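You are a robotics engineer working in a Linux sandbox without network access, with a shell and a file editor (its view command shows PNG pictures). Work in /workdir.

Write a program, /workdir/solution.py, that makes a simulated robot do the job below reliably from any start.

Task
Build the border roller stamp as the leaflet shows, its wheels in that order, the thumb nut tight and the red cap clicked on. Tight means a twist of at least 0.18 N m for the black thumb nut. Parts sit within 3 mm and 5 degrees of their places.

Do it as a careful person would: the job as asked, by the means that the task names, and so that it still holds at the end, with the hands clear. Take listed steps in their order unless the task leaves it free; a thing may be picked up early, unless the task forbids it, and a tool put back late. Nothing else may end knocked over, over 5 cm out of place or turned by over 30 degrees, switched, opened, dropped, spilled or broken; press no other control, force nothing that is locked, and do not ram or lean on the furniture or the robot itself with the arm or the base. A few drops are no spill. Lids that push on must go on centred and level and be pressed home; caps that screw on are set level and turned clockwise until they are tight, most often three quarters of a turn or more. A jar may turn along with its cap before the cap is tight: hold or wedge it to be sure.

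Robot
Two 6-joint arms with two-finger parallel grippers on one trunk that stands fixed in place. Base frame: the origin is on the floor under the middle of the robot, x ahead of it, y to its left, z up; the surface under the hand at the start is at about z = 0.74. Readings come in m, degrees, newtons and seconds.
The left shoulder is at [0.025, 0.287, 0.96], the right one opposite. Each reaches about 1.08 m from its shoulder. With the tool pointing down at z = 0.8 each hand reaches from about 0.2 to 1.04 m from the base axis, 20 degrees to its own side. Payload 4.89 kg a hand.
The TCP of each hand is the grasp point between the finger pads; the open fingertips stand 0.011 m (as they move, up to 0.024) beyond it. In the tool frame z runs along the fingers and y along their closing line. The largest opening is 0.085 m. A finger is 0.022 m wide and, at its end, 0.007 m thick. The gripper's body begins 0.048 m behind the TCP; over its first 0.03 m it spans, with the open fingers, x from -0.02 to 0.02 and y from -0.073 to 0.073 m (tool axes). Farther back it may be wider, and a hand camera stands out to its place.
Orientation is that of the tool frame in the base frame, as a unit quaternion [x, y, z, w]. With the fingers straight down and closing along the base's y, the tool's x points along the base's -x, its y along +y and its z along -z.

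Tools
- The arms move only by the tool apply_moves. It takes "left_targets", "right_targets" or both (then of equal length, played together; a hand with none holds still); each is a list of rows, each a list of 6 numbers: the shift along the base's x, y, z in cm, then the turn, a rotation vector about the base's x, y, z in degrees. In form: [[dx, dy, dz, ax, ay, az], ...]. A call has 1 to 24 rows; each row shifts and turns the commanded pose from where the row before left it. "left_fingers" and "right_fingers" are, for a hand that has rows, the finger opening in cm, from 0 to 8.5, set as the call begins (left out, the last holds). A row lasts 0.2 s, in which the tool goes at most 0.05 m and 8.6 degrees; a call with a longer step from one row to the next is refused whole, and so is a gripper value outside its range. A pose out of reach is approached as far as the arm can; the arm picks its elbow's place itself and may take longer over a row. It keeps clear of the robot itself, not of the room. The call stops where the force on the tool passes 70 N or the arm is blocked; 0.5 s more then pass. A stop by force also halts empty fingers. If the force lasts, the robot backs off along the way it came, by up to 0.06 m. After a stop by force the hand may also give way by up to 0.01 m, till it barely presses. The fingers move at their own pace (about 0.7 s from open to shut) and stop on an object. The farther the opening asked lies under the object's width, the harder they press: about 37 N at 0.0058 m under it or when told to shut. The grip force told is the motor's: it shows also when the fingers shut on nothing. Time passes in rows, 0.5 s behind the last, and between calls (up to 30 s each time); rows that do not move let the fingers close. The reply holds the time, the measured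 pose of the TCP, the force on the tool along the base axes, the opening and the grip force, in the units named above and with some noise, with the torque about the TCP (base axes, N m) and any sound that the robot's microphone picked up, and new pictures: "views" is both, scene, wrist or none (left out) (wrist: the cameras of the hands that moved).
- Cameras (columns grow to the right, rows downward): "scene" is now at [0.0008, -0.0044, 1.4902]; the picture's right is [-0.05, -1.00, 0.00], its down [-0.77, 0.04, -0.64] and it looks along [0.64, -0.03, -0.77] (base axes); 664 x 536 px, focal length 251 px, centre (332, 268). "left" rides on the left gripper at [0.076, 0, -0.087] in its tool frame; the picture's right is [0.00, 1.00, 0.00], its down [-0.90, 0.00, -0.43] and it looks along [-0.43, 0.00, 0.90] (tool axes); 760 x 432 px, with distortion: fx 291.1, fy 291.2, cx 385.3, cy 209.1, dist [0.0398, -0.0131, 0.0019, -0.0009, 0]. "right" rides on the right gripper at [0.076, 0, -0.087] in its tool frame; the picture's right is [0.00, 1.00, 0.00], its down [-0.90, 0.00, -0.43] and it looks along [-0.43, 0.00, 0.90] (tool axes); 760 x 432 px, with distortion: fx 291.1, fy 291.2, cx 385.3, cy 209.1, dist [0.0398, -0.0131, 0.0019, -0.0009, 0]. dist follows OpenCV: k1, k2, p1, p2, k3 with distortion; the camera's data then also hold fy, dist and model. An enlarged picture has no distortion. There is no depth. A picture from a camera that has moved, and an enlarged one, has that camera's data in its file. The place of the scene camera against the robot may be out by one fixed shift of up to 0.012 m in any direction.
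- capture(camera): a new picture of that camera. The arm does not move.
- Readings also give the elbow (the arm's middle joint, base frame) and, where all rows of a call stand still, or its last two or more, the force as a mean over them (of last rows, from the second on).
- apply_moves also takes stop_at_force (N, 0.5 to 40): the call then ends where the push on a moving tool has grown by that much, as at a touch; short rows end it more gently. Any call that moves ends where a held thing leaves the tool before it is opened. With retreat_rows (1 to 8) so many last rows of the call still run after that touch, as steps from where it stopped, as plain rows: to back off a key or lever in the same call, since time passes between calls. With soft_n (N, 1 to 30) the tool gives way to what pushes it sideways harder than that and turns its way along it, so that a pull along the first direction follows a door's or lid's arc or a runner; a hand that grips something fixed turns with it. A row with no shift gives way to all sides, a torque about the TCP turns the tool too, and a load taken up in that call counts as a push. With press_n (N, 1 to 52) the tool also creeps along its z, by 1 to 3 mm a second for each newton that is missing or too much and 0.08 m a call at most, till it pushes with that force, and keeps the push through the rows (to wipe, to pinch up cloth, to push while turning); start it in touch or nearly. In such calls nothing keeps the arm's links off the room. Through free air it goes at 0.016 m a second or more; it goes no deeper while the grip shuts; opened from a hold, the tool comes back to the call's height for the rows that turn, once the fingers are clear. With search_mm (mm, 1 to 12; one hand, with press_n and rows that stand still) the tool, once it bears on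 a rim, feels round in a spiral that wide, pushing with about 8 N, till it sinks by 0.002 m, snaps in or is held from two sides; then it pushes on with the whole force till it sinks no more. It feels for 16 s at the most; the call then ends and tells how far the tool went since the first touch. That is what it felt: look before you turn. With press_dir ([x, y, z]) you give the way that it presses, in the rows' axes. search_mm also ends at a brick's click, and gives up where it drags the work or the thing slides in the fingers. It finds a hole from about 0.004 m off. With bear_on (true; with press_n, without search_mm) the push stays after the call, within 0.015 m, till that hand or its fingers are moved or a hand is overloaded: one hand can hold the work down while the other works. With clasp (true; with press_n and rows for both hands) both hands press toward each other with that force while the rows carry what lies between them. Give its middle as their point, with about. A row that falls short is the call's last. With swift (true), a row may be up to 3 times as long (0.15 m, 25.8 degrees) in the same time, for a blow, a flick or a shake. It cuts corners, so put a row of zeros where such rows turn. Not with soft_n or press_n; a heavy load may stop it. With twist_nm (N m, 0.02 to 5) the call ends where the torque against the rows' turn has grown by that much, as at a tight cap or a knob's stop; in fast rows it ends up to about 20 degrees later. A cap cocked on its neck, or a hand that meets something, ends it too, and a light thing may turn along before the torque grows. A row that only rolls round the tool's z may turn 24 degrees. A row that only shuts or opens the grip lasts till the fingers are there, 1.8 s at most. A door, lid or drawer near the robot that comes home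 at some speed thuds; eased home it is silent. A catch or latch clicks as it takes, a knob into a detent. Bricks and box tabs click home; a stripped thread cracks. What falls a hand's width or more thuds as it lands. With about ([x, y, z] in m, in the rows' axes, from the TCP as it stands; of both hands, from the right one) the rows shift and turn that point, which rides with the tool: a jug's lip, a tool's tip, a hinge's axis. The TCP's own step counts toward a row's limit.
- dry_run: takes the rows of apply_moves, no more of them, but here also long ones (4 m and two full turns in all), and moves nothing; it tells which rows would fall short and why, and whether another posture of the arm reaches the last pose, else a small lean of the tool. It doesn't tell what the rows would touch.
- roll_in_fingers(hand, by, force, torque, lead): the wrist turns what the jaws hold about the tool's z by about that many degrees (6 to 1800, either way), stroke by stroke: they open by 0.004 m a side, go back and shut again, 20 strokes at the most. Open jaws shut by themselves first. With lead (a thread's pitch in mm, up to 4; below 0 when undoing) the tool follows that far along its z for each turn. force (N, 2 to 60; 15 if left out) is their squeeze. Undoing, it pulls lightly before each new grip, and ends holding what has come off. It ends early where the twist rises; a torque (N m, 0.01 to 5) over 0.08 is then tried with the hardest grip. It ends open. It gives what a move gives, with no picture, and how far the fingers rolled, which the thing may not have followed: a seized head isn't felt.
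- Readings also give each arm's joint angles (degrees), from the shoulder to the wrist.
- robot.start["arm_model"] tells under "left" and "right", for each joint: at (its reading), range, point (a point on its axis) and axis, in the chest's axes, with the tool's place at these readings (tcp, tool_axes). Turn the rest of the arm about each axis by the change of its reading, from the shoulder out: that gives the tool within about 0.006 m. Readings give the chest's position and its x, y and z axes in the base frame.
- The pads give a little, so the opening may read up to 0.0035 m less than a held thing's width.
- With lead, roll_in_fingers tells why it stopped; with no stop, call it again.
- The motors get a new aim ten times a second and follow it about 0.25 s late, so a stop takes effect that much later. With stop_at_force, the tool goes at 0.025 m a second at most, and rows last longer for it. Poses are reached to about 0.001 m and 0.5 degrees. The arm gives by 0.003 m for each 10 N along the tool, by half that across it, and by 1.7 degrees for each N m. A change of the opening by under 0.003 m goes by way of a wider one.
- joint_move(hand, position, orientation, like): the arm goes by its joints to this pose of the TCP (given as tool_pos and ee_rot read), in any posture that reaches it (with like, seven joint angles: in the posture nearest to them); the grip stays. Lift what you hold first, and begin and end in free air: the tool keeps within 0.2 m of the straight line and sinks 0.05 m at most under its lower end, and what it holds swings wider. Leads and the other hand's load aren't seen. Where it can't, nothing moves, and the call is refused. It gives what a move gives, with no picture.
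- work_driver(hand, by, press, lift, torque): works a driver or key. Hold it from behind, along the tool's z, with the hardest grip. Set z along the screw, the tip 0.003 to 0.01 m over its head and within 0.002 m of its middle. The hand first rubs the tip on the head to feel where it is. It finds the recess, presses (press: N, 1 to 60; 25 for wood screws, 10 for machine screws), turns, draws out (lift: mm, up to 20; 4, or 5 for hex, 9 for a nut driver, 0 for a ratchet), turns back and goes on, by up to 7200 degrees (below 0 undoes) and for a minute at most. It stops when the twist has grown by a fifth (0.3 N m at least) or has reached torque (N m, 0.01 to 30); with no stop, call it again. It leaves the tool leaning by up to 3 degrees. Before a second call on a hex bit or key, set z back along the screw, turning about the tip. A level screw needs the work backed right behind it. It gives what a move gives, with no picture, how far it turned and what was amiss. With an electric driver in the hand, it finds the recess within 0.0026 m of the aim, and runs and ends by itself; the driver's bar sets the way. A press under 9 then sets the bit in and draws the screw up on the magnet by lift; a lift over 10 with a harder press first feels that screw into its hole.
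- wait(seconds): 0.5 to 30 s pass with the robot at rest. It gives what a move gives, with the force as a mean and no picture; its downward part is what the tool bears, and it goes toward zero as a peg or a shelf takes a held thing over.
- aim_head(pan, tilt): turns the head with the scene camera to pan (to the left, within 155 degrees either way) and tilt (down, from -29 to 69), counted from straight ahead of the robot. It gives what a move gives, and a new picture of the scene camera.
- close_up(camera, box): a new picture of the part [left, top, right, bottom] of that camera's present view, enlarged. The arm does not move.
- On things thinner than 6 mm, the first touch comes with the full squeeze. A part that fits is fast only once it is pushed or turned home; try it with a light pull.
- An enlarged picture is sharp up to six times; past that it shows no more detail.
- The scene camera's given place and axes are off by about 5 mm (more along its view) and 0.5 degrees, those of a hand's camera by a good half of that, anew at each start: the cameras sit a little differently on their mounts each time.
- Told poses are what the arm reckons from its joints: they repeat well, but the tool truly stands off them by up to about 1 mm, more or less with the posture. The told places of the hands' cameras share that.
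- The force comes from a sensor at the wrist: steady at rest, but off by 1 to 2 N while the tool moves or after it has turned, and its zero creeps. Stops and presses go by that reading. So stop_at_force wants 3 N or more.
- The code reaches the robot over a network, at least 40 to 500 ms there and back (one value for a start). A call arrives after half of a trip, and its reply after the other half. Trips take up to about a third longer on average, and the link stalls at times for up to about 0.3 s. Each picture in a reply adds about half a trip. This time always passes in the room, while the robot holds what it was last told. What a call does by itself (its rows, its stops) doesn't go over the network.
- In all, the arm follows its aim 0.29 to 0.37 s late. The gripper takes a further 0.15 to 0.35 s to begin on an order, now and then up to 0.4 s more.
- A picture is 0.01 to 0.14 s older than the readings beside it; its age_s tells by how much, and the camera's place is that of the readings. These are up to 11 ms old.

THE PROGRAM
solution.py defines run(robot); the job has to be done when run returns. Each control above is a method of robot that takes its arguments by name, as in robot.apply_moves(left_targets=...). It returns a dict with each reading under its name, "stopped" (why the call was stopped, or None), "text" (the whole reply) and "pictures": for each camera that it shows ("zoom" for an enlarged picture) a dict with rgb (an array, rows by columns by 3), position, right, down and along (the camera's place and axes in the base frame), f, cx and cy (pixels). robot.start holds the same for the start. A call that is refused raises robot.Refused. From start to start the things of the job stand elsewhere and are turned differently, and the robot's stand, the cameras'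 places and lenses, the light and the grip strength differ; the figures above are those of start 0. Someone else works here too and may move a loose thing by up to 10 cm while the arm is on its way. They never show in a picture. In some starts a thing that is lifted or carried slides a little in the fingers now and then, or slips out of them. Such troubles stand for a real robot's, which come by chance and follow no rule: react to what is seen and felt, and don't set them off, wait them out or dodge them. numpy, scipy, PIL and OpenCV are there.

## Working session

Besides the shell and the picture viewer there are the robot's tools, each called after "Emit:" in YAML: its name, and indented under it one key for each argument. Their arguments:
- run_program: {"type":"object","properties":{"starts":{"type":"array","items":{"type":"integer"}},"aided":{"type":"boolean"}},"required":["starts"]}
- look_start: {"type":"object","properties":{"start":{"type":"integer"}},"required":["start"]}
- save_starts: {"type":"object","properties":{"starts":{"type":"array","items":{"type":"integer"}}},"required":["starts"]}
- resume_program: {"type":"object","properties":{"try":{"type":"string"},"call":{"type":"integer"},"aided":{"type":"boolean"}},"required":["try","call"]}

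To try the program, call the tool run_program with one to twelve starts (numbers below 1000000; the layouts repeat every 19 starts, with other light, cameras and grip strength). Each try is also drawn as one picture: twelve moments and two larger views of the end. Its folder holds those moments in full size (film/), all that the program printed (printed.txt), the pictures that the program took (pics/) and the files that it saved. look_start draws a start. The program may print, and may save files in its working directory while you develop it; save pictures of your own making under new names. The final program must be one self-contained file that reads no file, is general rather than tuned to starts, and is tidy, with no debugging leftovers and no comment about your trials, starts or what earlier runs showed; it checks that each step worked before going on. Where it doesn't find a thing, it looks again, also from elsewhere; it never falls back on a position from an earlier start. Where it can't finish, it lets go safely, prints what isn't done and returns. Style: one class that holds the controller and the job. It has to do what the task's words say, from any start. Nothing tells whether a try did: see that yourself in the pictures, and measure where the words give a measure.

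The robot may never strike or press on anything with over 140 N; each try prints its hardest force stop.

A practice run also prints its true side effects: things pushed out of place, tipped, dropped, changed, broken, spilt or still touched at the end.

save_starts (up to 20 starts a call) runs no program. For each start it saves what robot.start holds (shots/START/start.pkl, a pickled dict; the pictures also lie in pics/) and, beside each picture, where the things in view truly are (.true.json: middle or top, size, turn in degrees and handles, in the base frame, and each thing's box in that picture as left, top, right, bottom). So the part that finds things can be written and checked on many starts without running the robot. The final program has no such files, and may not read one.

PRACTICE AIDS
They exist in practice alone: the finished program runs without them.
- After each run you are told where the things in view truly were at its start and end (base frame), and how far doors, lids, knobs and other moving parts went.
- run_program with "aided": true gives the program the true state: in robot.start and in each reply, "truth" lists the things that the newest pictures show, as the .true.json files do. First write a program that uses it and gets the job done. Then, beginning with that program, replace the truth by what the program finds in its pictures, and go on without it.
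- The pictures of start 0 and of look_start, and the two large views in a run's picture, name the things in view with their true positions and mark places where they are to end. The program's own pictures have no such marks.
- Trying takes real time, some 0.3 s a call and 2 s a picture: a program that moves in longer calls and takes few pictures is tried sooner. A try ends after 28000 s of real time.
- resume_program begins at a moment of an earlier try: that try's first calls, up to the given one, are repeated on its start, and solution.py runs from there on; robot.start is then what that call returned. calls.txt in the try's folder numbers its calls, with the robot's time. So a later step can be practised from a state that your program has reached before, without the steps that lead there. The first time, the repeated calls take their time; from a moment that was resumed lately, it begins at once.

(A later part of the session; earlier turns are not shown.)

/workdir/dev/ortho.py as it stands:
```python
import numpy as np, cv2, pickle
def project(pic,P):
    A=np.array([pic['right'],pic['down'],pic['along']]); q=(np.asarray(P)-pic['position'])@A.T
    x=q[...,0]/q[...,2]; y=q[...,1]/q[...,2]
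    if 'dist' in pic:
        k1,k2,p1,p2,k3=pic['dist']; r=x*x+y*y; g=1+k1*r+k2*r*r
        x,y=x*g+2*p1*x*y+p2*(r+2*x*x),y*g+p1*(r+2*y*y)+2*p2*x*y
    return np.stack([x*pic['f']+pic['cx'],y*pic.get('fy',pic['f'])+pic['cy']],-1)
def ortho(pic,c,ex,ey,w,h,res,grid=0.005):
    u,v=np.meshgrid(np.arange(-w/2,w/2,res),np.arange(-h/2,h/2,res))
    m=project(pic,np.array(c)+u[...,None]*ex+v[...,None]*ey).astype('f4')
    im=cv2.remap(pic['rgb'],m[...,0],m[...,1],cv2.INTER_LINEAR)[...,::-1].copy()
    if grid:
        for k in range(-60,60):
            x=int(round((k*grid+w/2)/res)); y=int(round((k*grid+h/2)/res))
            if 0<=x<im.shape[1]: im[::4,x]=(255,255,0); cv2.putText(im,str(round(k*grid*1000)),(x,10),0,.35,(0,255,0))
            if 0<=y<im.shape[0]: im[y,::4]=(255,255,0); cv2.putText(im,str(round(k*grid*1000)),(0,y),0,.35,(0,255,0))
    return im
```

```bash
cd /workdir; grep -n -B2 -A2 stopped runs/007*/printed.txt | cut -c1-230; ls runs/007_start0/film; cat > /tmp/a.py <<'E'
import pickle,cv2,numpy as np
ims=[]
for s in (0,1,2,5,6,7):
    L=pickle.load(open(f'runs/007_start{s}/log.pkl','rb')); ims.append(L[0]['rgb'][:400,:,::-1])
cv2.imwrite('pics/m.png',np.vstack([np.hstack(ims[:3]),np.hstack(ims[3:])]))
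E
python3 /tmp/a.py
```

```text
runs/007_start7/printed.txt-4-go left [0.5518 0.29   0.8935] err mm [ 0.1451  0.1    -0.3358] rot [0. 0. 0.] F [0.0, 0.9, 0.2] gap 0.0853 0.1  t 8.3
runs/007_start7/printed.txt-5-go left [0.6522 0.2437 0.89  ] err mm [ 0.5047  0.4341 -0.3   ] rot [ 0.13 -0.19  0.05] F [-3.7, -2.7, 2.4] gap 0.0853 0.1  t 11.1
runs/007_start7/printed.txt:6:go left [0.589  0.3917 0.8908] err mm [  4.5785 -28.2157   0.1256] rot [ 1.63 -1.06 -0.29] F [-3.1, -1.0, 1.9] gap 0.0853 0.1 stopped in row 5 (left hand): the arm was blocked (forearm on somethin t 1
runs/007_start7/printed.txt-7-go left [0.4644 0.29   1.007 ] err mm [-0.4058 -0.4    -0.3824] rot [0.   0.   0.23] F [0.5, 0.2, -0.2] gap 0.0853 0.0  t 16.5
runs/007_start7/printed.txt-8-go left [0.4466 0.29   0.89  ] err mm [ 0.0234 -0.5     0.5   ] rot [-0.13 -0.15  0.09] F [0.0, -0.8, 0.8] gap 0.0853 0.1  t 18.1
00_0s.png
01_6s.png
02_25s.png
03_38s.png
04_55s.png
05_65s.png
06_85s.png
07_96s.png
08_117s.png
09_130s.png
10_157s.png
11_173s.png
```

View /workdir/pics/m.png

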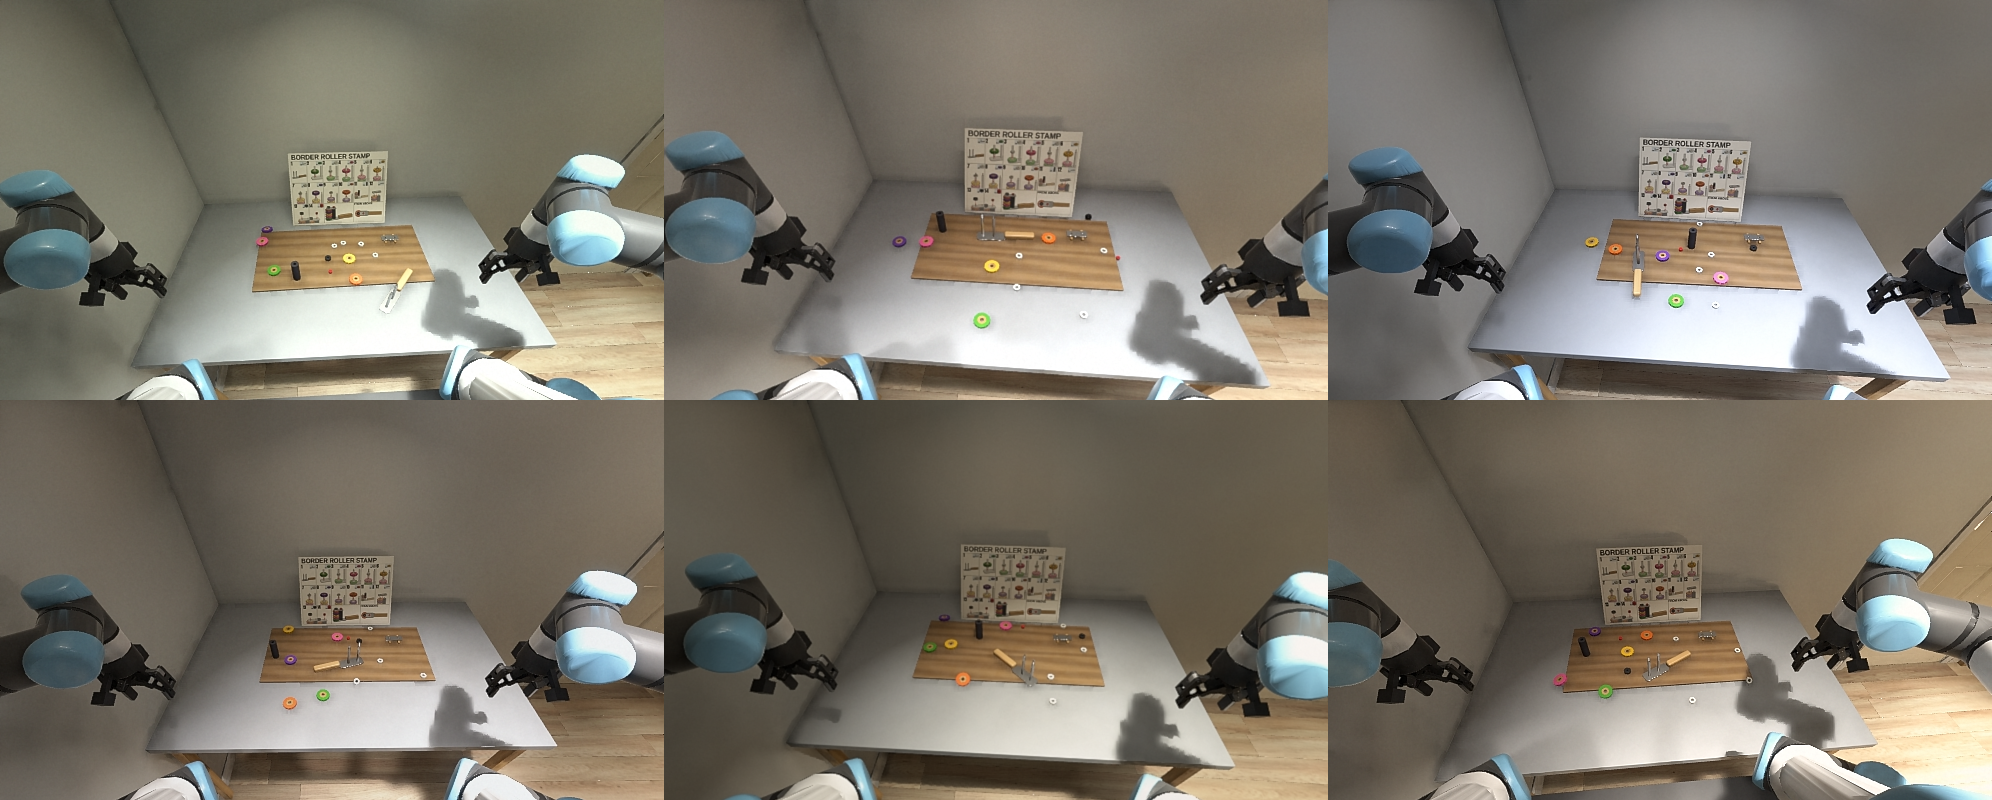

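```bash
cd /workdir; cat > /tmp/a.py <<'E'
import pickle,cv2,numpy as np,sys
sys.path.insert(0,'dev')
from ortho import *
np.set_printoptions(precision=3,suppress=True)
def back(p,u,v,z=.74):
    d=p['along']+p['right']*(u-p['cx'])/p['f']+p['down']*(v-p['cy'])/p['f']; return (p['position']+d*(z-p['position'][2])/d[2])[:2]
pts={0:[(204,204),(132,364),(555,344),(457,194)],1:[(208,180),(110,348),(605,385),(504,190)],2:[(227,189),(141,347),(620,378),(513,198)],5:[(218,204),(147,347),(555,342),(467,200)],6:[(213,192),(124,343),(568,364),(479,198)],7:[(187,202),(109,382),(550,341),(449,186)]}
for s in pts:
    L=pickle.load(open(f'runs/007_start{s}/log.pkl','rb')); print(s,[back(L[0],*q) for q in pts[s]], [round(l['f']) for l in L[1:8]], [l['rgb'].shape[:2] for l in L[1:3]])
from scipy.spatial.transform import Rotation as Rot
R=Rot.from_euler('z',70,degrees=True).as_matrix()@Rot.from_euler('y',18,degrees=True).as_matrix()@np.diag([-1,1,-1.])
w=np.array([0.5936,0.3635,0.891])-R[:,2]*0.242; print('wrist',w)
E
python3 /tmp/a.py; grep -h "blocked" runs/007_start7/calls.txt; sed -n 14,22p runs/007_start7/calls.txt
```

```text
0 [array([1.075, 0.577]), array([0.289, 0.572]), array([ 0.285, -0.714]), array([ 1.095, -0.709])] [1110, 1198, 1089, 1400, 1514, 1377, 1133] [(536, 664), (536, 664)]
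1 [array([1.075, 0.651]), array([0.277, 0.641]), array([ 0.28 , -0.666]), array([ 1.101, -0.657])] [1090, 1201, 1123, 1385, 1506, 1395, 1130] [(536, 664), (536, 664)]
2 [array([1.121, 0.588]), array([0.329, 0.575]), array([ 0.346, -0.722]), array([ 1.155, -0.715])] [1069, 1189, 1106, 1369, 1510, 1399, 1174] [(536, 664), (536, 664)]
5 [array([1.153, 0.584]), array([0.358, 0.578]), array([ 0.353, -0.723]), array([ 1.169, -0.751])] [1091, 1184, 1083, 1381, 1507, 1381, 1201] [(536, 664), (536, 664)]
6 [array([1.145, 0.656]), array([0.343, 0.643]), array([ 0.35 , -0.641]), array([ 1.166, -0.638])] [1072, 1192, 1105, 1373, 1510, 1394, 1192] [(536, 664), (536, 664)]
7 [array([1.045, 0.607]), array([0.231, 0.601]), array([ 0.245, -0.704]), array([ 1.072, -0.696])] [1122, 1212, 1100, 1395, 1496, 1372, 1092] [(536, 664), (536, 664)]
wrist [0.619 0.434 1.121]
14 8.4 s close_up
15 11.1 s apply_moves
16 11.2 s close_up
17 13.7 s apply_moves
18 13.8 s close_up
19 16.5 s apply_moves
20 16.6 s close_up
21 18.1 s apply_moves
22 18.2 s close_up
```

```bash
cd /workdir; cat > /tmp/a.py <<'E'
import pickle,cv2,numpy as np,sys
ims=[];tl=[]
for s in range(8):
    L=pickle.load(open(f'runs/007_start{s}/log.pkl','rb'))
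    for l in L:
        t=l.get('target')
        if t and l['tag'].split()[0] in('hover','pre') and (('spacer' in t['name'] and (t['tilt']>5 or (t['centre'][2]<0.746 and l['tag'][0]=='h'))) or ('nut' in t['name'] and (t['tilt']>5 or (s in(0,6) and l['tag'][0]=='h'))) or ('ink r' in t['name'] and s in(2,) ) or (t['tilt']>18 and s==6 and l['tag'][0]=='h') or ('bridge' in t['name'] and s in(2,6) and l['tag'][0]=='h')or ('cap' in t['name'] and s in(1,) and l['tag'][0]=='h')):
            i=cv2.resize(l['rgb'][:,120:640,::-1],(312,260),interpolation=cv2.INTER_AREA); cv2.putText(i,f"{s} {l['tag']}",(3,14),0,.45,(0,0,255)); ims.append(i)
while len(ims)%5: ims.append(ims[0]*0)
cv2.imwrite('pics/m.png',np.vstack([np.hstack(ims[k:k+5]) for k in range(0,len(ims),5)]))
E
python3 /tmp/a.py
```

```text
(no output)
```

View /workdir/pics/m.png

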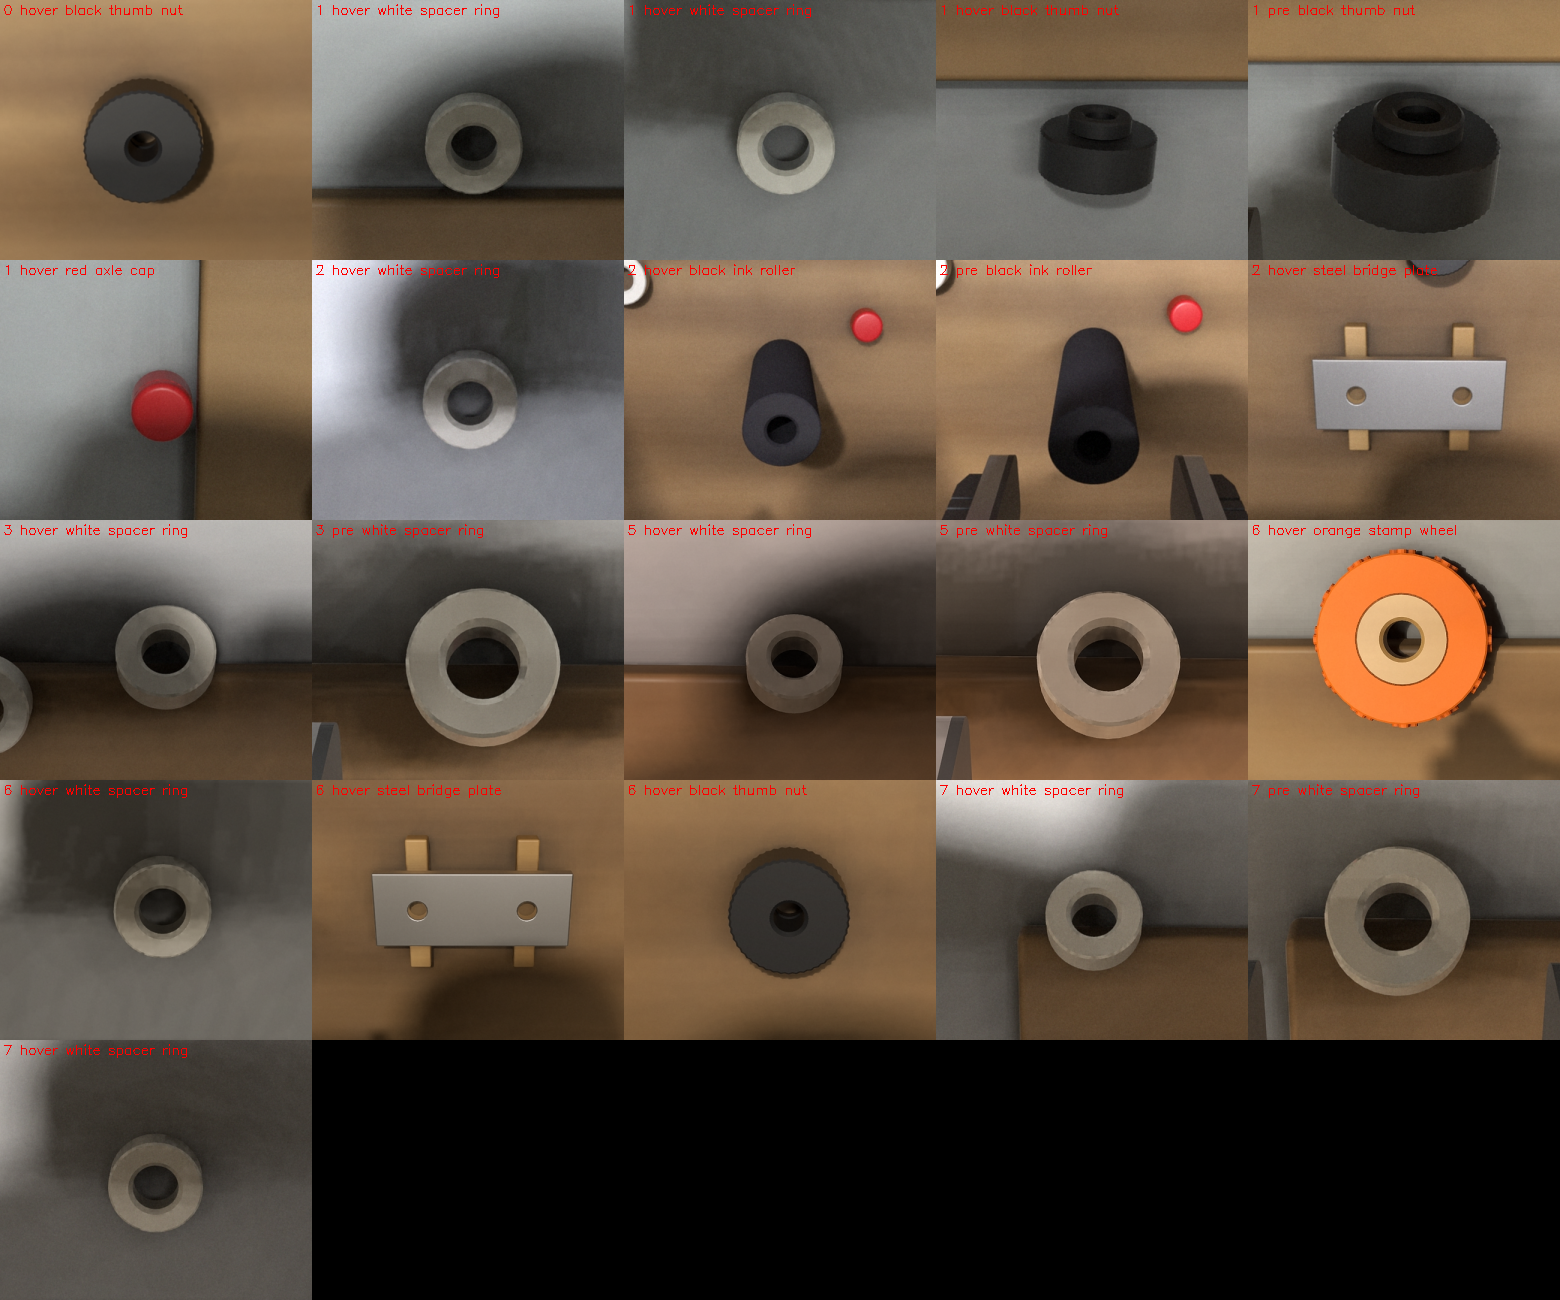

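```bash
cd /workdir; mkdir -p src; cat > src/a_head.py <<'E'
"""Builds the border roller stamp with a two-armed robot.

The head camera reads the leaflet and finds the parts roughly. The hand cameras, calibrated on the
spot, measure each part and the frame by fitting their shapes to the edges in enlarged pictures.
Lengths are in metres unless a name says otherwise, and poses are 4 x 4 matrices.
"""
import itertools
from types import SimpleNamespace

import cv2
import numpy as np
from scipy.optimize import least_squares
from scipy.spatial.transform import Rotation

MM = 0.001
UP = np.array([0.0, 0.0, 1.0])
FINGERS_DOWN = np.diag([-1.0, 1.0, -1.0])
HANDS = ("left", "right")
SIDE = {"left": 1, "right": -1}
OTHER = {"left": "right", "right": "left"}

TABLE_Z = 0.74
BOARD_Z = TABLE_Z + 8.7 * MM

# A solid is an upright prism over a rounded rectangle, in mm in its thing's own frame:
# middle x, y; half length, half width; corner radius; bottom, top; radius of its rims.
SOLIDS = {kind: np.array(rows) * MM for kind, rows in {
    "wheel": [(0, 0, 24, 24, 24, 0, 10, 0.5)],
    "spacer": [(0, 0, 11, 11, 11, 0, 8, 0.5)],
    "roller": [(0, 0, 14, 14, 14, 0, 82, 0.5)],
    "bridge": [(0, 0, 36, 14, 0.5, 0, 5, 0.3)],
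    "nut": [(0, 0, 12.8, 12.8, 12.8, 4, 14, 0.5), (0, 0, 7, 7, 7, 0, 4, 0.3)],
    "cap": [(0, 0, 7, 7, 7, 0, 11, 1.3)],
    "frame": [(26, 0, 48, 20, 8, 0, 5, 0.5), (132, 0, 53, 12, 5, 0, 20, 4),
              (0, 0, 5, 5, 5, 5, 88.5, 0.5), (40, 0, 5, 5, 5, 5, 88.5, 0.5),
              (0, 0, 2.9, 2.9, 2.9, 88.5, 106.5, 1.6), (40, 0, 3, 3, 3, 88.5, 100.5, 1.4)],
    "board": [(0, 0, 160, 340, 1, 0, 8.7, 0.8)],
}.items()}

# A ring is a circle that shows on a face, in mm: middle x, y, z; radius; the side it faces.
RINGS = {kind: np.array(rows) * MM for kind, rows in {
    "wheel": [(0, 0, 10, 13, 1), (0, 0, 10, 6.4, 1), (0, 0, 9, 5.3, 1),
              (0, 0, 0, 13, -1), (0, 0, 0, 6.4, -1), (0, 0, 1, 5.3, -1)],
    "spacer": [(0, 0, 8, 6.4, 1), (0, 0, 7, 5.3, 1), (0, 0, 0, 6.4, -1), (0, 0, 1, 5.3, -1)],
    "roller": [(0, 0, 82, 6.4, 1), (0, 0, 81, 5.3, 1), (0, 0, 0, 6.4, -1), (0, 0, 1, 5.3, -1)],
    "bridge": [(-20, 0, 5, 3.5, 1), (20, 0, 5, 3.5, 1), (-20, 0, 0, 3.5, -1), (20, 0, 0, 3.5, -1)],
    "nut": [(0, 0, 14, 4.2, 1), (0, 0, 13, 3.2, 1), (0, 0, 0, 4.2, -1)],
    "cap": [(0, 0, 0, 3.8, -1)],
}.items()}
E
cat > src/b_geom.py <<'E'


# ---------------------------------------------------------------------------------- geometry

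def pose_of(position=(0, 0, 0), rotation=np.eye(3)):
    pose = np.eye(4)
    pose[:3, :3], pose[:3, 3] = rotation, position
    return pose


def inverse(pose):
    return pose_of(-pose[:3, :3].T @ pose[:3, 3], pose[:3, :3].T)


def carry(pose, points):
    """Points given in the frame of a pose, expressed in the frame that the pose is given in."""
    return np.asarray(points) @ pose[:3, :3].T + pose[:3, 3]


def shifted(pose, shift):
    return pose_of(pose[:3, 3] + shift, pose[:3, :3])


def unit(vectors):
    return vectors / np.maximum(np.linalg.norm(vectors, axis=-1, keepdims=True), 1e-12)


def turn(axis, degrees):
    return Rotation.from_rotvec(unit(np.asarray(axis, float)) * degrees, degrees=True).as_matrix()


def angle_between(a, b):
    return np.degrees(np.arctan2(np.linalg.norm(np.cross(a, b)), np.dot(a, b)))


def swing(a, b):
    """The shortest rotation that takes direction a to direction b."""
    axis = np.cross(a, b)
    if np.linalg.norm(axis) < 1e-9:
        axis = np.cross(a, np.eye(3)[np.argmin(np.abs(a))])
    return turn(axis, angle_between(a, b))


def turned_about(pose, point, rotation):
    return pose_of(point + rotation @ (pose[:3, 3] - point), rotation @ pose[:3, :3])


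def nudge(twist):
    """The pose for a rotation vector in radians followed by a shift."""
    return pose_of(twist[3:], Rotation.from_rotvec(twist[:3]).as_matrix())


def outline_distance(solid, xy):
    """Signed distance from points to the outline of a solid, seen along its z."""
    over = np.abs(xy - solid[:2]) - (solid[2:4] - solid[4])
    return np.linalg.norm(np.maximum(over, 0), axis=-1) + np.minimum(over.max(-1), 0) - solid[4]


def outline(solid, spacing):
    """Points round the outline of a solid, and the outward normals there."""
    core, radius = solid[2:4] - solid[4], solid[4]
    count = int(np.clip(np.pi / 2 * radius / spacing, 1 if core.any() else 4, 16))
    points, normals = [], []
    corners = np.array([(1, 1), (-1, 1), (-1, -1), (1, -1), (1, 1)]) * core
    for k in range(4):
        straight = int(np.linalg.norm(corners[k + 1] - corners[k]) / spacing)
        share = np.r_[np.zeros(count), (np.arange(straight) + 0.5) / max(straight, 1)]
        angles = (k + np.r_[(np.arange(count) + 0.5) / count, np.ones(straight)]) * np.pi / 2
        normals.append(np.c_[np.cos(angles), np.sin(angles)])
        points.append(corners[k] + share[:, None] * (corners[k + 1] - corners[k]))
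    normals = np.vstack(normals)
    return solid[:2] + np.vstack(points) + radius * normals, normals


def with_z(xy, z):
    return np.c_[xy, np.broadcast_to(z, len(xy))]


def shape_of(kind):
    """A thing's solids and rings, with its middle, its size and how finely its edges are sampled."""
    solids = SOLIDS[kind]
    low = np.c_[solids[:, :2] - solids[:, 2:4], solids[:, 5]].min(0)
    high = np.c_[solids[:, :2] + solids[:, 2:4], solids[:, 6]].max(0)
    return SimpleNamespace(solids=solids, rings=RINGS.get(kind, np.zeros((0, 5))), size=high - low,
                           middle=(low + high) / 2,
                           spacing=np.clip(max(high - low) / 30, 0.8 * MM, 2.5 * MM))


def hidden(points, eye, solids, margin=-0.2 * MM):
    """Which points lie behind one of the solids, as seen from the eye."""
    rays = eye - points
    climb = np.where(np.abs(rays[:, 2]) < 1e-9, 1e-9, rays[:, 2])
    run = np.maximum((rays[:, :2] ** 2).sum(1), 1e-12)
    behind = np.zeros(len(points), bool)
    for solid in solids:
        grown = margin - 0.35 * solid[7]
        ends = (np.array([[solid[5] - grown], [solid[6] + grown]]) - points[:, 2]) / climb
        enter, leave = np.clip(np.sort(ends, 0), 0, 1)
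        nearest = np.clip(((solid[:2] - points[:, :2]) * rays[:, :2]).sum(1) / run, enter, leave)
        passed = points[:, :2] + np.array([enter, nearest, leave])[..., None] * rays[:, :2]
        behind |= (leave > enter) & (outline_distance(solid, passed).min(0) < grown)
    return behind


def solid_edges(solid, eye, spacing):
    """Yields the points, tangents and weight of each edge of a solid that faces the eye."""
    xy, normals = outline(solid, spacing)
    bevel = solid[7]
    sideways = with_z(normals, 0.0)
    tangents = np.c_[-normals[:, 1], normals[:, 0], np.zeros(len(xy))]
    for z, sign in ((solid[5], -1), (solid[6], 1)):
        core = with_z(xy - bevel * normals, z - sign * bevel)
        view = unit(eye - core)
        side, face = (view * sideways).sum(1, keepdims=True), sign * view[:, 2:]
        rim = ((side > 0) != (face > 0))[:, 0]
        bulge = unit(np.abs(face) * sideways + np.abs(side) * sign * UP)
        yield (core + bevel * bulge)[rim], tangents[rim], 1.0
        if bevel < 1.2 * MM:
            crease = ((side > 0) & (face > 0))[:, 0]
            yield (core + bevel * unit(sideways + sign * UP))[crease], tangents[crease], 0.3
    facing = ((eye[:2] - xy) * normals).sum(1)
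    heights = np.arange(solid[5] + bevel + spacing / 2, solid[6] - bevel, spacing)
    for k in np.flatnonzero((facing > 0) != np.roll(facing > 0, 1)):
        share = facing[k] / (facing[k] - facing[k - 1])
        normal = unit(normals[k] + share * (normals[k - 1] - normals[k]))
        flank = xy[k] + solid[4] * (normal - normals[k])
        yield with_z(np.tile(flank, (len(heights), 1)), heights), np.tile(UP, (len(heights), 1)), 1.0


def visible_edges(shape, pose, view):
    """Edge points of a shape that show in a view: points and tangents in its frame, and weights."""
    eye = carry(inverse(pose), view.pose[:3, 3])
    edges = [edge for solid in shape.solids for edge in solid_edges(solid, eye, shape.spacing)]
    for x, y, z, radius, side in shape.rings:
        if unit(eye - (x, y, z))[2] * np.sign(side) > 0.3:
            xy, normals = outline(np.array([x, y, radius, radius, radius]), min(shape.spacing, MM))
            edges.append((with_z(xy, z), np.cross(UP, with_z(normals, 0.0)), 0.7))
    points, tangents = (np.vstack([edge[k] for edge in edges]) for k in (0, 1))
    weights = np.concatenate([np.full(len(edge[0]), edge[2]) for edge in edges])
    lifted = points + np.where(weights[:, None] == 0.7, 3 * MM * unit(eye - points), 0)
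    placed = carry(pose, points)
    keep = ~hidden(lifted, eye, shape.solids) & in_picture(view, placed)
    for cover_pose, solids in view.covers:
        local = inverse(cover_pose)
        keep &= ~hidden(carry(local, placed), carry(local, view.pose[:3, 3]), solids, 0.8 * MM)
    return points[keep], tangents[keep], weights[keep]
E
cat > src/c_vision.py <<'E'


# ---------------------------------------------------------------------------------- pictures

def view_of(picture, correction=np.eye(4), covers=()):
    """A picture as a pinhole view. Covers are the posed solids that are known to block it."""
    rgb, f, cx, cy = np.asarray(picture["rgb"], np.uint8), picture["f"], picture["cx"], picture["cy"]
    if picture.get("dist") is not None:
        matrix = np.array([[f, 0, cx], [0, f, cy], [0, 0, 1]])
        rgb = cv2.undistort(rgb, matrix, np.array(picture["dist"], float))
    axes = Rotation.from_matrix(np.c_[picture["right"], picture["down"], picture["along"]])
    told = pose_of(picture["position"], axes.as_matrix())
    tone = cv2.GaussianBlur(np.log(rgb.astype(np.float32) + 20), (0, 0), 0.8)
    return SimpleNamespace(rgb=rgb, tone=tone, f=f, centre=np.array([cx, cy]) - 0.5, told=told,
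                           pose=told @ correction, covers=list(covers))


def project(view, points):
    local = (np.asarray(points) - view.pose[:3, 3]) @ view.pose[:3, :3]
    return view.centre + view.f * local[..., :2] / np.maximum(local[..., 2:], 1e-3)


def in_picture(view, points, border=3):
    pixels = project(view, points)
    return ((pixels > border) & (pixels < np.array(view.rgb.shape[1::-1]) - 1 - border)).all(-1)


def pixel_size(view, point):
    return max((point - view.pose[:3, 3]) @ view.pose[:3, 2], 0.02) / view.f


def sample(view, image, points):
    """The image's values at a two-dimensional array of points in space."""
    pixels = np.clip(project(view, points), -1e4, 1e4).astype(np.float32)
    return cv2.remap(image, pixels, None, cv2.INTER_LINEAR, borderMode=cv2.BORDER_REPLICATE)


def edge_hits(view, points, tangents, reach):
    """Looks across each expected edge; gives the normals, and the edges' offsets and clearness."""
    normals = unit(np.cross(tangents, points - view.pose[:3, 3]))
    step = 0.8 * pixel_size(view, points.mean(0))
    count = int(reach / step) + 4
    across = points[:, None] + np.arange(-count, count + 1)[:, None] * step * normals[:, None]
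    profile = np.mean([sample(view, view.tone, across + k * step * tangents[:, None])
                       for k in (-2, 0, 2)], axis=0)
    slope = np.linalg.norm(profile[:, 2:] - profile[:, :-2], axis=2)
    before, here, after = slope[:, :-2], slope[:, 1:-1], slope[:, 2:]
    grain = np.clip(3.5 * np.percentile(slope, 20), 0.02, 0.06)
    peaks = np.where((here > before) & (here >= after), here, 0)
    rows, best = np.arange(len(points))[:, None], np.argsort(-peaks, axis=1)[:, :5]
    fraction = 0.5 * (before - after) / np.minimum(before - 2 * here + after, -1e-9)
    offsets = (best + np.clip(fraction[rows, best], -0.5, 0.5) + 2 - count) * step
    strength = peaks[rows, best]
    rank = np.sqrt(strength / np.maximum(strength[:, :1], 1e-6))
    return normals, offsets, strength ** 4 / (strength ** 4 + grain ** 4) * (0.5 + 0.5 * rank)


def fit(shape, pose, views, slack, reach=2.5 * MM, prior=None):
    """Fits a shape to the edges in some views; gives its pose and the share of its edges found.

    Slack is how far it may be from the prior pose (the first guess, if none is given): degrees
    about x, y and z, then mm along them.
    """
    prior = pose if prior is None else prior
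    stiffness = np.diag(1 / np.r_[np.radians(slack[:3]), np.array(slack[3:]) * MM] ** 2)
    support = 0.0
    for stage, span in enumerate((reach, reach / 2, 0.0)):
        start, pivot = pose, carry(pose, shape.middle)
        found = []
        for view in views:
            points, tangents, weights = visible_edges(shape, pose, view)
            if len(points) >= 10:
                placed, blur = carry(pose, points), max(0.7 * pixel_size(view, pivot), 0.16 * MM)
                hits = edge_hits(view, placed, tangents @ pose[:3, :3].T, span + 5 * blur)
                found.append((points, weights, np.full(len(points), blur), *hits))
        if not found:
            return pose, 0.0
        points, weights, blur, normals, offsets, clearness = map(np.concatenate, zip(*found))
        for width in np.linspace(span / 2, span / 5, 6):
            placed, pivot = carry(pose, points), carry(pose, shape.middle)
            misses = offsets - ((placed - carry(start, points)) * normals).sum(1, keepdims=True)
            spread = np.hypot(blur, width)
            pull = clearness * np.exp(-0.5 * (misses / spread[:, None]) ** 2)
            total = pull.sum(1) + 1e-9
            trust = weights * total / (total + 0.15) / (3 * spread) ** 2
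            slopes = np.c_[np.cross(placed - pivot, normals), normals]
            drift = np.r_[Rotation.from_matrix(pose[:3, :3] @ prior[:3, :3].T).as_rotvec(),
                          pivot - carry(prior, shape.middle)]
            twist = np.linalg.solve((slopes.T * trust) @ slopes + stiffness,
                                    slopes.T @ (trust * (pull * misses).sum(1) / total)
                                    - stiffness @ drift)
            pose = shifted(turned_about(pose, pivot, nudge(twist)[:3, :3]), twist[3:])
        matched = (clearness * np.exp(-0.5 * (misses / (2 * blur[:, None])) ** 2)).max(1)
        support = float(matched @ weights / weights.sum())
    return pose, support


def camera_correction(told_poses, sightings):
    """A camera's true pose in its told frame, from sightings of one point; also the worst miss."""
    def misses(values):
        rows = []
        for told, seen in zip(told_poses, sightings):
            miss = carry(inverse(told @ nudge(values[:6])), values[6:]) - seen
            rows.append(miss - 0.9 * (miss @ unit(seen)) * unit(seen))
        return np.array(rows)

    def cost(values):
        return np.r_[misses(values).ravel() / (0.12 * MM),
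                     values[:3] / np.radians(0.4), values[3:6] / (4 * MM)]

    first = np.r_[np.zeros(6), carry(told_poses[0], sightings[0])]
    values = least_squares(cost, first, x_scale=MM).x
    return nudge(values[:6]), np.linalg.norm(misses(values), axis=1).max()
E
cat > dev/lib.py <<'E'
import pickle,glob,sys,time
for _f in sorted(glob.glob('/workdir/src/[a-y]*.py')): exec(compile(open(_f).read(),_f,'exec'))
np.set_printoptions(precision=2,suppress=True,linewidth=200)
def kind(n):
    for k,v in (('wheel','wheel'),('spacer','spacer'),('ink roller','roller'),('bridge','bridge'),('nut','nut'),('cap','cap'),('frame','frame'),('board','board'),('leaflet','leaflet')):
        if k in n: return v
def true_pose(t):
    k=kind(t['name']); c=np.array(t['centre']); R=turn(UP,t['yaw']+(90 if k=='board' else 0))
    if k=='frame': return pose_of(np.r_[c[:2],t['foot_top_z'][0]]-R[:,0]*0.0815,R)
    if k=='board': return pose_of(np.r_[c[:2],0.74],R)
    return pose_of(c-R@shape_of(k).middle,R)
def draw(view,shape,pose,im=None,col=(0,255,0)):
    im=view.rgb[...,::-1].copy() if im is None else im
    p,t,w=visible_edges(shape,pose,view)
    for u in project(view,carry(pose,p)): cv2.circle(im,(int(round(u[0])),int(round(u[1]))),1,col,-1)
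    return im
def montage(ims,cols,w,out='/workdir/pics/m.png'):
    ims=[cv2.resize(i,(w,int(i.shape[0]*w/i.shape[1])),interpolation=cv2.INTER_AREA) for i in ims]
    h=max(i.shape[0] for i in ims); ims=[np.pad(i,((0,h-i.shape[0]),(0,0),(0,0))) for i in ims]
    while len(ims)%cols: ims.append(ims[0]*0)
    cv2.imwrite(out,np.vstack([np.hstack(ims[k:k+cols]) for k in range(0,len(ims),cols)]))
def load(s): return pickle.load(open(f'/workdir/runs/007_start{s}/log.pkl','rb'))
E
cat > dev/t_cal.py <<'E'
from lib import *
C={}
for s in range(8):
    L=load(s)
    for h in HANDS:
        V=[l for l in L if l['hand']==h and l['tag'].startswith('cal ')]
        t=[x for x in V[0]['truth'] if x['name']==V[0]['tag'][4:]][0]
        sh=shape_of('wheel'); told=[];seen=[];sup=[];P=true_pose(t); t0=time.time()
        for l in V:
            v=view_of(l); best=(None,0)
            for dx,dy in [(0,0),(4,0),(-4,0),(0,4),(0,-4),(6,6),(6,-6),(-6,6),(-6,-6)]:
                p,q=fit(sh,shifted(P,np.array([dx,dy,0])*MM),[v],(20,20,1,9,9,9),6*MM)
                p,q=fit(sh,p,[v],(20,20,1,9,9,9))
                if q>best[1]: best=(p,q)
                if q>0.7: break
            P=p=best[0]; told.append(v.told); seen.append(carry(inverse(v.told)@p,[0,0,0.01])); sup.append(best[1])
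        c,m=camera_correction(told,seen); C[s,h]=c
        W=np.array([carry(a@c,b) for a,b in zip(told,seen)])
        print(s,h,t['tilt'],'sup',np.array(sup),'rot',Rotation.from_matrix(c[:3,:3]).as_rotvec(degrees=True),'t',c[:3,3]/MM,'miss %.2f'%(m/MM),'err',(W.mean(0)-t['centre']-P[:3,2]*0.005)/MM,'dz',(W[:,2]-W[:,2].mean())/MM)
pickle.dump(C,open('/workdir/dev/cal.pkl','wb'))
E
cd dev; time python3 t_cal.py
```

```text
0 left 0 sup [0.88 0.87 0.86 0.81 0.85 0.87 0.86] rot [ 0.11 -0.18 -0.16] t [ 3.63 -0.51 -1.62] miss 0.19 err [0.01 0.22 0.94] dz [-0.02  0.04 -0.46  0.46 -0.04  0.29 -0.27]
0 right 0 sup [0.85 0.88 0.87 0.84 0.88 0.87 0.86] rot [-0.29  0.04 -0.21] t [-2.01 -0.96 -0.87] miss 0.25 err [0.24 0.09 0.19] dz [ 0.02  0.08 -0.87  0.25  0.25  0.55 -0.28]
1 left 0 sup [0.88 0.89 0.9  0.83 0.85 0.9  0.91] rot [ 0.31  0.12 -0.21] t [ 1.1   1.22 -4.72] miss 0.18 err [ 0.51 -0.87  1.13] dz [-0.15 -0.04  0.12 -0.13 -0.41  0.38  0.24]
1 right 0 sup [0.86 0.86 0.88 0.82 0.84 0.87 0.89] rot [-0.24  0.32  0.08] t [-2.49 -2.95  2.16] miss 0.11 err [0.47 0.32 0.14] dz [-0.01  0.1  -0.23  0.39 -0.02 -0.17 -0.05]
2 left 0 sup [0.89 0.9  0.91 0.86 0.9  0.88 0.9 ] rot [ 0.09 -0.1   0.06] t [0.72 1.33 2.62] miss 0.21 err [-0.61  0.65 -1.1 ] dz [-0.29  0.07  0.19 -0.47 -0.11  0.34  0.26]
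2 right 0 sup [0.84 0.85 0.88 0.85 0.88 0.87 0.87] rot [ 0.03  0.11 -0.2 ] t [-0.63  0.23 -6.03] miss 0.20 err [ 0.2   0.09 -0.4 ] dz [-0.   -0.4   0.31 -0.77  0.73 -0.28  0.41]
3 left 0 sup [0.87 0.86 0.89 0.83 0.86 0.87 0.9 ] rot [ 0.18 -0.01 -0.21] t [ 2.95 -2.58 -4.39] miss 0.30 err [-1.26  0.01 -0.49] dz [-0.29  0.05  0.1  -0.44 -0.07  0.46  0.18]
3 right 0 sup [0.87 0.88 0.91 0.88 0.9  0.89 0.9 ] rot [-0.27 -0.21 -0.14] t [-1.03 -2.21  3.89] miss 0.19 err [ 0.14  0.03 -0.08] dz [-0.04 -0.15  0.24 -0.87  0.2   0.2   0.41]
4 left 0 sup [0.89 0.86 0.92 0.85 0.89 0.88 0.9 ] rot [-0.12 -0.   -0.07] t [ 0.23 -2.66  0.06] miss 0.15 err [-0.13  0.21  0.54] dz [-0.01 -0.57  0.06 -0.37  0.1   0.4   0.39]
4 right 0 sup [0.84 0.89 0.87 0.82 0.85 0.89 0.84] rot [-0.28  0.27 -0.03] t [-4.57 -5.06  2.31] miss 0.13 err [-0.15  0.26 -0.62] dz [ 0.06  0.34 -0.27 -0.35  0.18 -0.13  0.17]
5 left 0 sup [0.84 0.84 0.84 0.79 0.82 0.84 0.84] rot [-0.21 -0.07 -0.23] t [ 0.15 -1.72 -0.06] miss 0.34 err [-0.33 -0.28 -0.83] dz [-0.32  0.42 -0.41 -0.88  0.45  0.83 -0.09]
5 right 0 sup [0.86 0.91 0.89 0.83 0.88 0.88 0.87] rot [-0.    0.07 -0.27] t [-3.06 -1.05 -4.35] miss 0.20 err [0.2  0.02 0.72] dz [-0.31 -0.09  0.21 -0.12  0.35 -0.08  0.04]
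6 left 19 sup [0.88 0.89 0.88 0.84 0.9  0.9  0.88] rot [-0.22 -0.03 -0.01] t [0.19 2.63 3.06] miss 0.52 err [-0.02  0.01 -0.26] dz [-3.46  0.61  0.53  0.04  0.81  0.75  0.71]
6 right 19 sup [0.89 0.88 0.89 0.83 0.89 0.89 0.87] rot [-0.35 -0.41 -0.02] t [1.05 0.2  1.32] miss 0.53 err [0.38 0.89 0.07] dz [-0.57  0.58  1.12 -4.06  1.15  1.01  0.77]
7 left 13 sup [0.88 0.89 0.89 0.83 0.9  0.89 0.91] rot [-0.36  0.22  0.06] t [-0.59  0.83 -4.9 ] miss 0.20 err [ 0.1  -0.33  0.16] dz [ 0.26  0.1  -0.77 -0.73  0.8   0.21  0.13]
7 right 0 sup [0.85 0.85 0.89 0.81 0.85 0.85 0.88] rot [ 0.37 -0.26 -0.5 ] t [ 1.58  0.26 -4.51] miss 0.16 err [0.63 0.   0.27] dz [-0.17 -0.05  0.4  -0.37  0.02 -0.11  0.28]
real	0m5.010s
user	0m4.651s
sys	0m0.295s
```

```bash
cd /workdir/dev; cat > t_dims.py <<'E'
from lib import *
C=pickle.load(open('cal.pkl','rb')); ims=[]; res={}; F=[]
for s in range(8):
    L=load(s)
    for i,l in enumerate(L):
        if l['tag'].startswith('pre') and l['target']['tilt']==0:
            t=l['target']; k=kind(t['name']); sh=shape_of(k); V=[view_of(x,C[s,l['hand']]) for x in (L[i-1],l)]
            p,q=fit(sh,true_pose(t),V,(.05,.05,2,3,3,3))
            one=[(fit(sh,p,[v],(5,5,2,5,5,5))[0]) for v in V]
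            e=[(carry(o,sh.middle)-carry(p,sh.middle))[2]/MM for o in one]+[angle_between(o[:3,2],UP) for o in one]
            res.setdefault(k,[]).append(np.r_[(carry(p,sh.middle)-t['centre'])/MM,q,e,(p[2,3]-0.74)/MM if t['foot_top_z'][0]>0.745 else np.nan])
            if len(res[k])==2: ims.append(draw(V[1],sh,p)[:,100:660])
        if l['tag']=='frame0' and s>0:
            t=[x for x in L[0]['truth'] if 'frame' in x['name']][0]; V=[view_of(x,C[s,l['hand']]) for x in L[i:i+3]]
            sh=shape_of('frame'); sh.solids=sh.solids[[0,2,3,4,5]]
            p,q=fit(sh,true_pose(t),V,(.05,.05,2,3,3,1))
            print(s,l['hand'],(inverse(true_pose(t))@p)[:3,3]/MM,round(q,2))
            if l['hand']=='left' and s in(2,3): F+=[draw(V[0],shape_of('frame'),p),draw(V[2],shape_of('frame'),p)]
for k in res: print(k,len(res[k]),'median',np.nanmedian(res[k],0),'std',np.nanstd(res[k],0))
montage(ims,3,500); montage(F,2,760,'/workdir/pics/m2.png')
E
python3 t_dims.py
```

```text
1 left [ 1.43 -0.28  1.08] 0.75
1 right [ 0.28 -0.49  0.24] 0.73
2 left [ 0.73 -0.8  -1.99] 0.78
2 right [ 0.51 -0.21 -1.17] 0.76
3 left [ 0.18 -1.51 -1.23] 0.78
3 right [ 0.3  -0.46 -0.33] 0.77
4 left [ 0.29  0.04 -0.41] 0.73
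4 right [ 0.2  -0.46 -1.27] 0.76
5 left [ 0.26 -0.23 -0.69] 0.75
5 right [-0.25 -0.89 -0.73] 0.77
6 left [-0.01  0.54 -0.15] 0.8
6 right [0.9  0.94 0.07] 0.75
7 left [ 0.48 -0.83  0.24] 0.77
7 right [ 0.1  -0.06 -0.11] 0.74
wheel 26 median [-0.02 -0.01  0.27  0.84 -0.33  0.    0.42  0.59  9.4 ] std [0.58 0.43 0.94 0.04 0.43 0.4  0.39 0.33 0.93]
roller 7 median [-0.51  0.01  1.94  0.84  1.09  0.58  0.23  0.27 10.83] std [0.34 0.42 0.81 0.05 0.19 0.24 0.07 0.11 0.85]
nut 5 median [0.25 0.15 0.59 0.88 0.2  0.47 1.52 1.82 9.59] std [0.33 0.26 0.92 0.02 0.52 0.5  0.2  0.59 0.92]
spacer 23 median [-0.11  0.04  0.52  0.91  0.22  0.29  0.46  0.69  9.57] std [0.55 0.33 0.61 0.05 0.57 0.47 0.13 0.46 0.48]
bridge 8 median [ 0.18  0.2   0.65  0.79 -1.98 -0.03  0.33  0.36 17.15] std [0.32 0.46 0.44 0.04 0.2  0.25 0.16 0.26 0.44]
cap 6 median [-0.04  0.04  0.78  0.95 -1.34  0.38  1.3   0.83  9.86] std [0.45 0.46 0.76 0.02 0.84 0.48 0.66 0.34 0.6 ]
```

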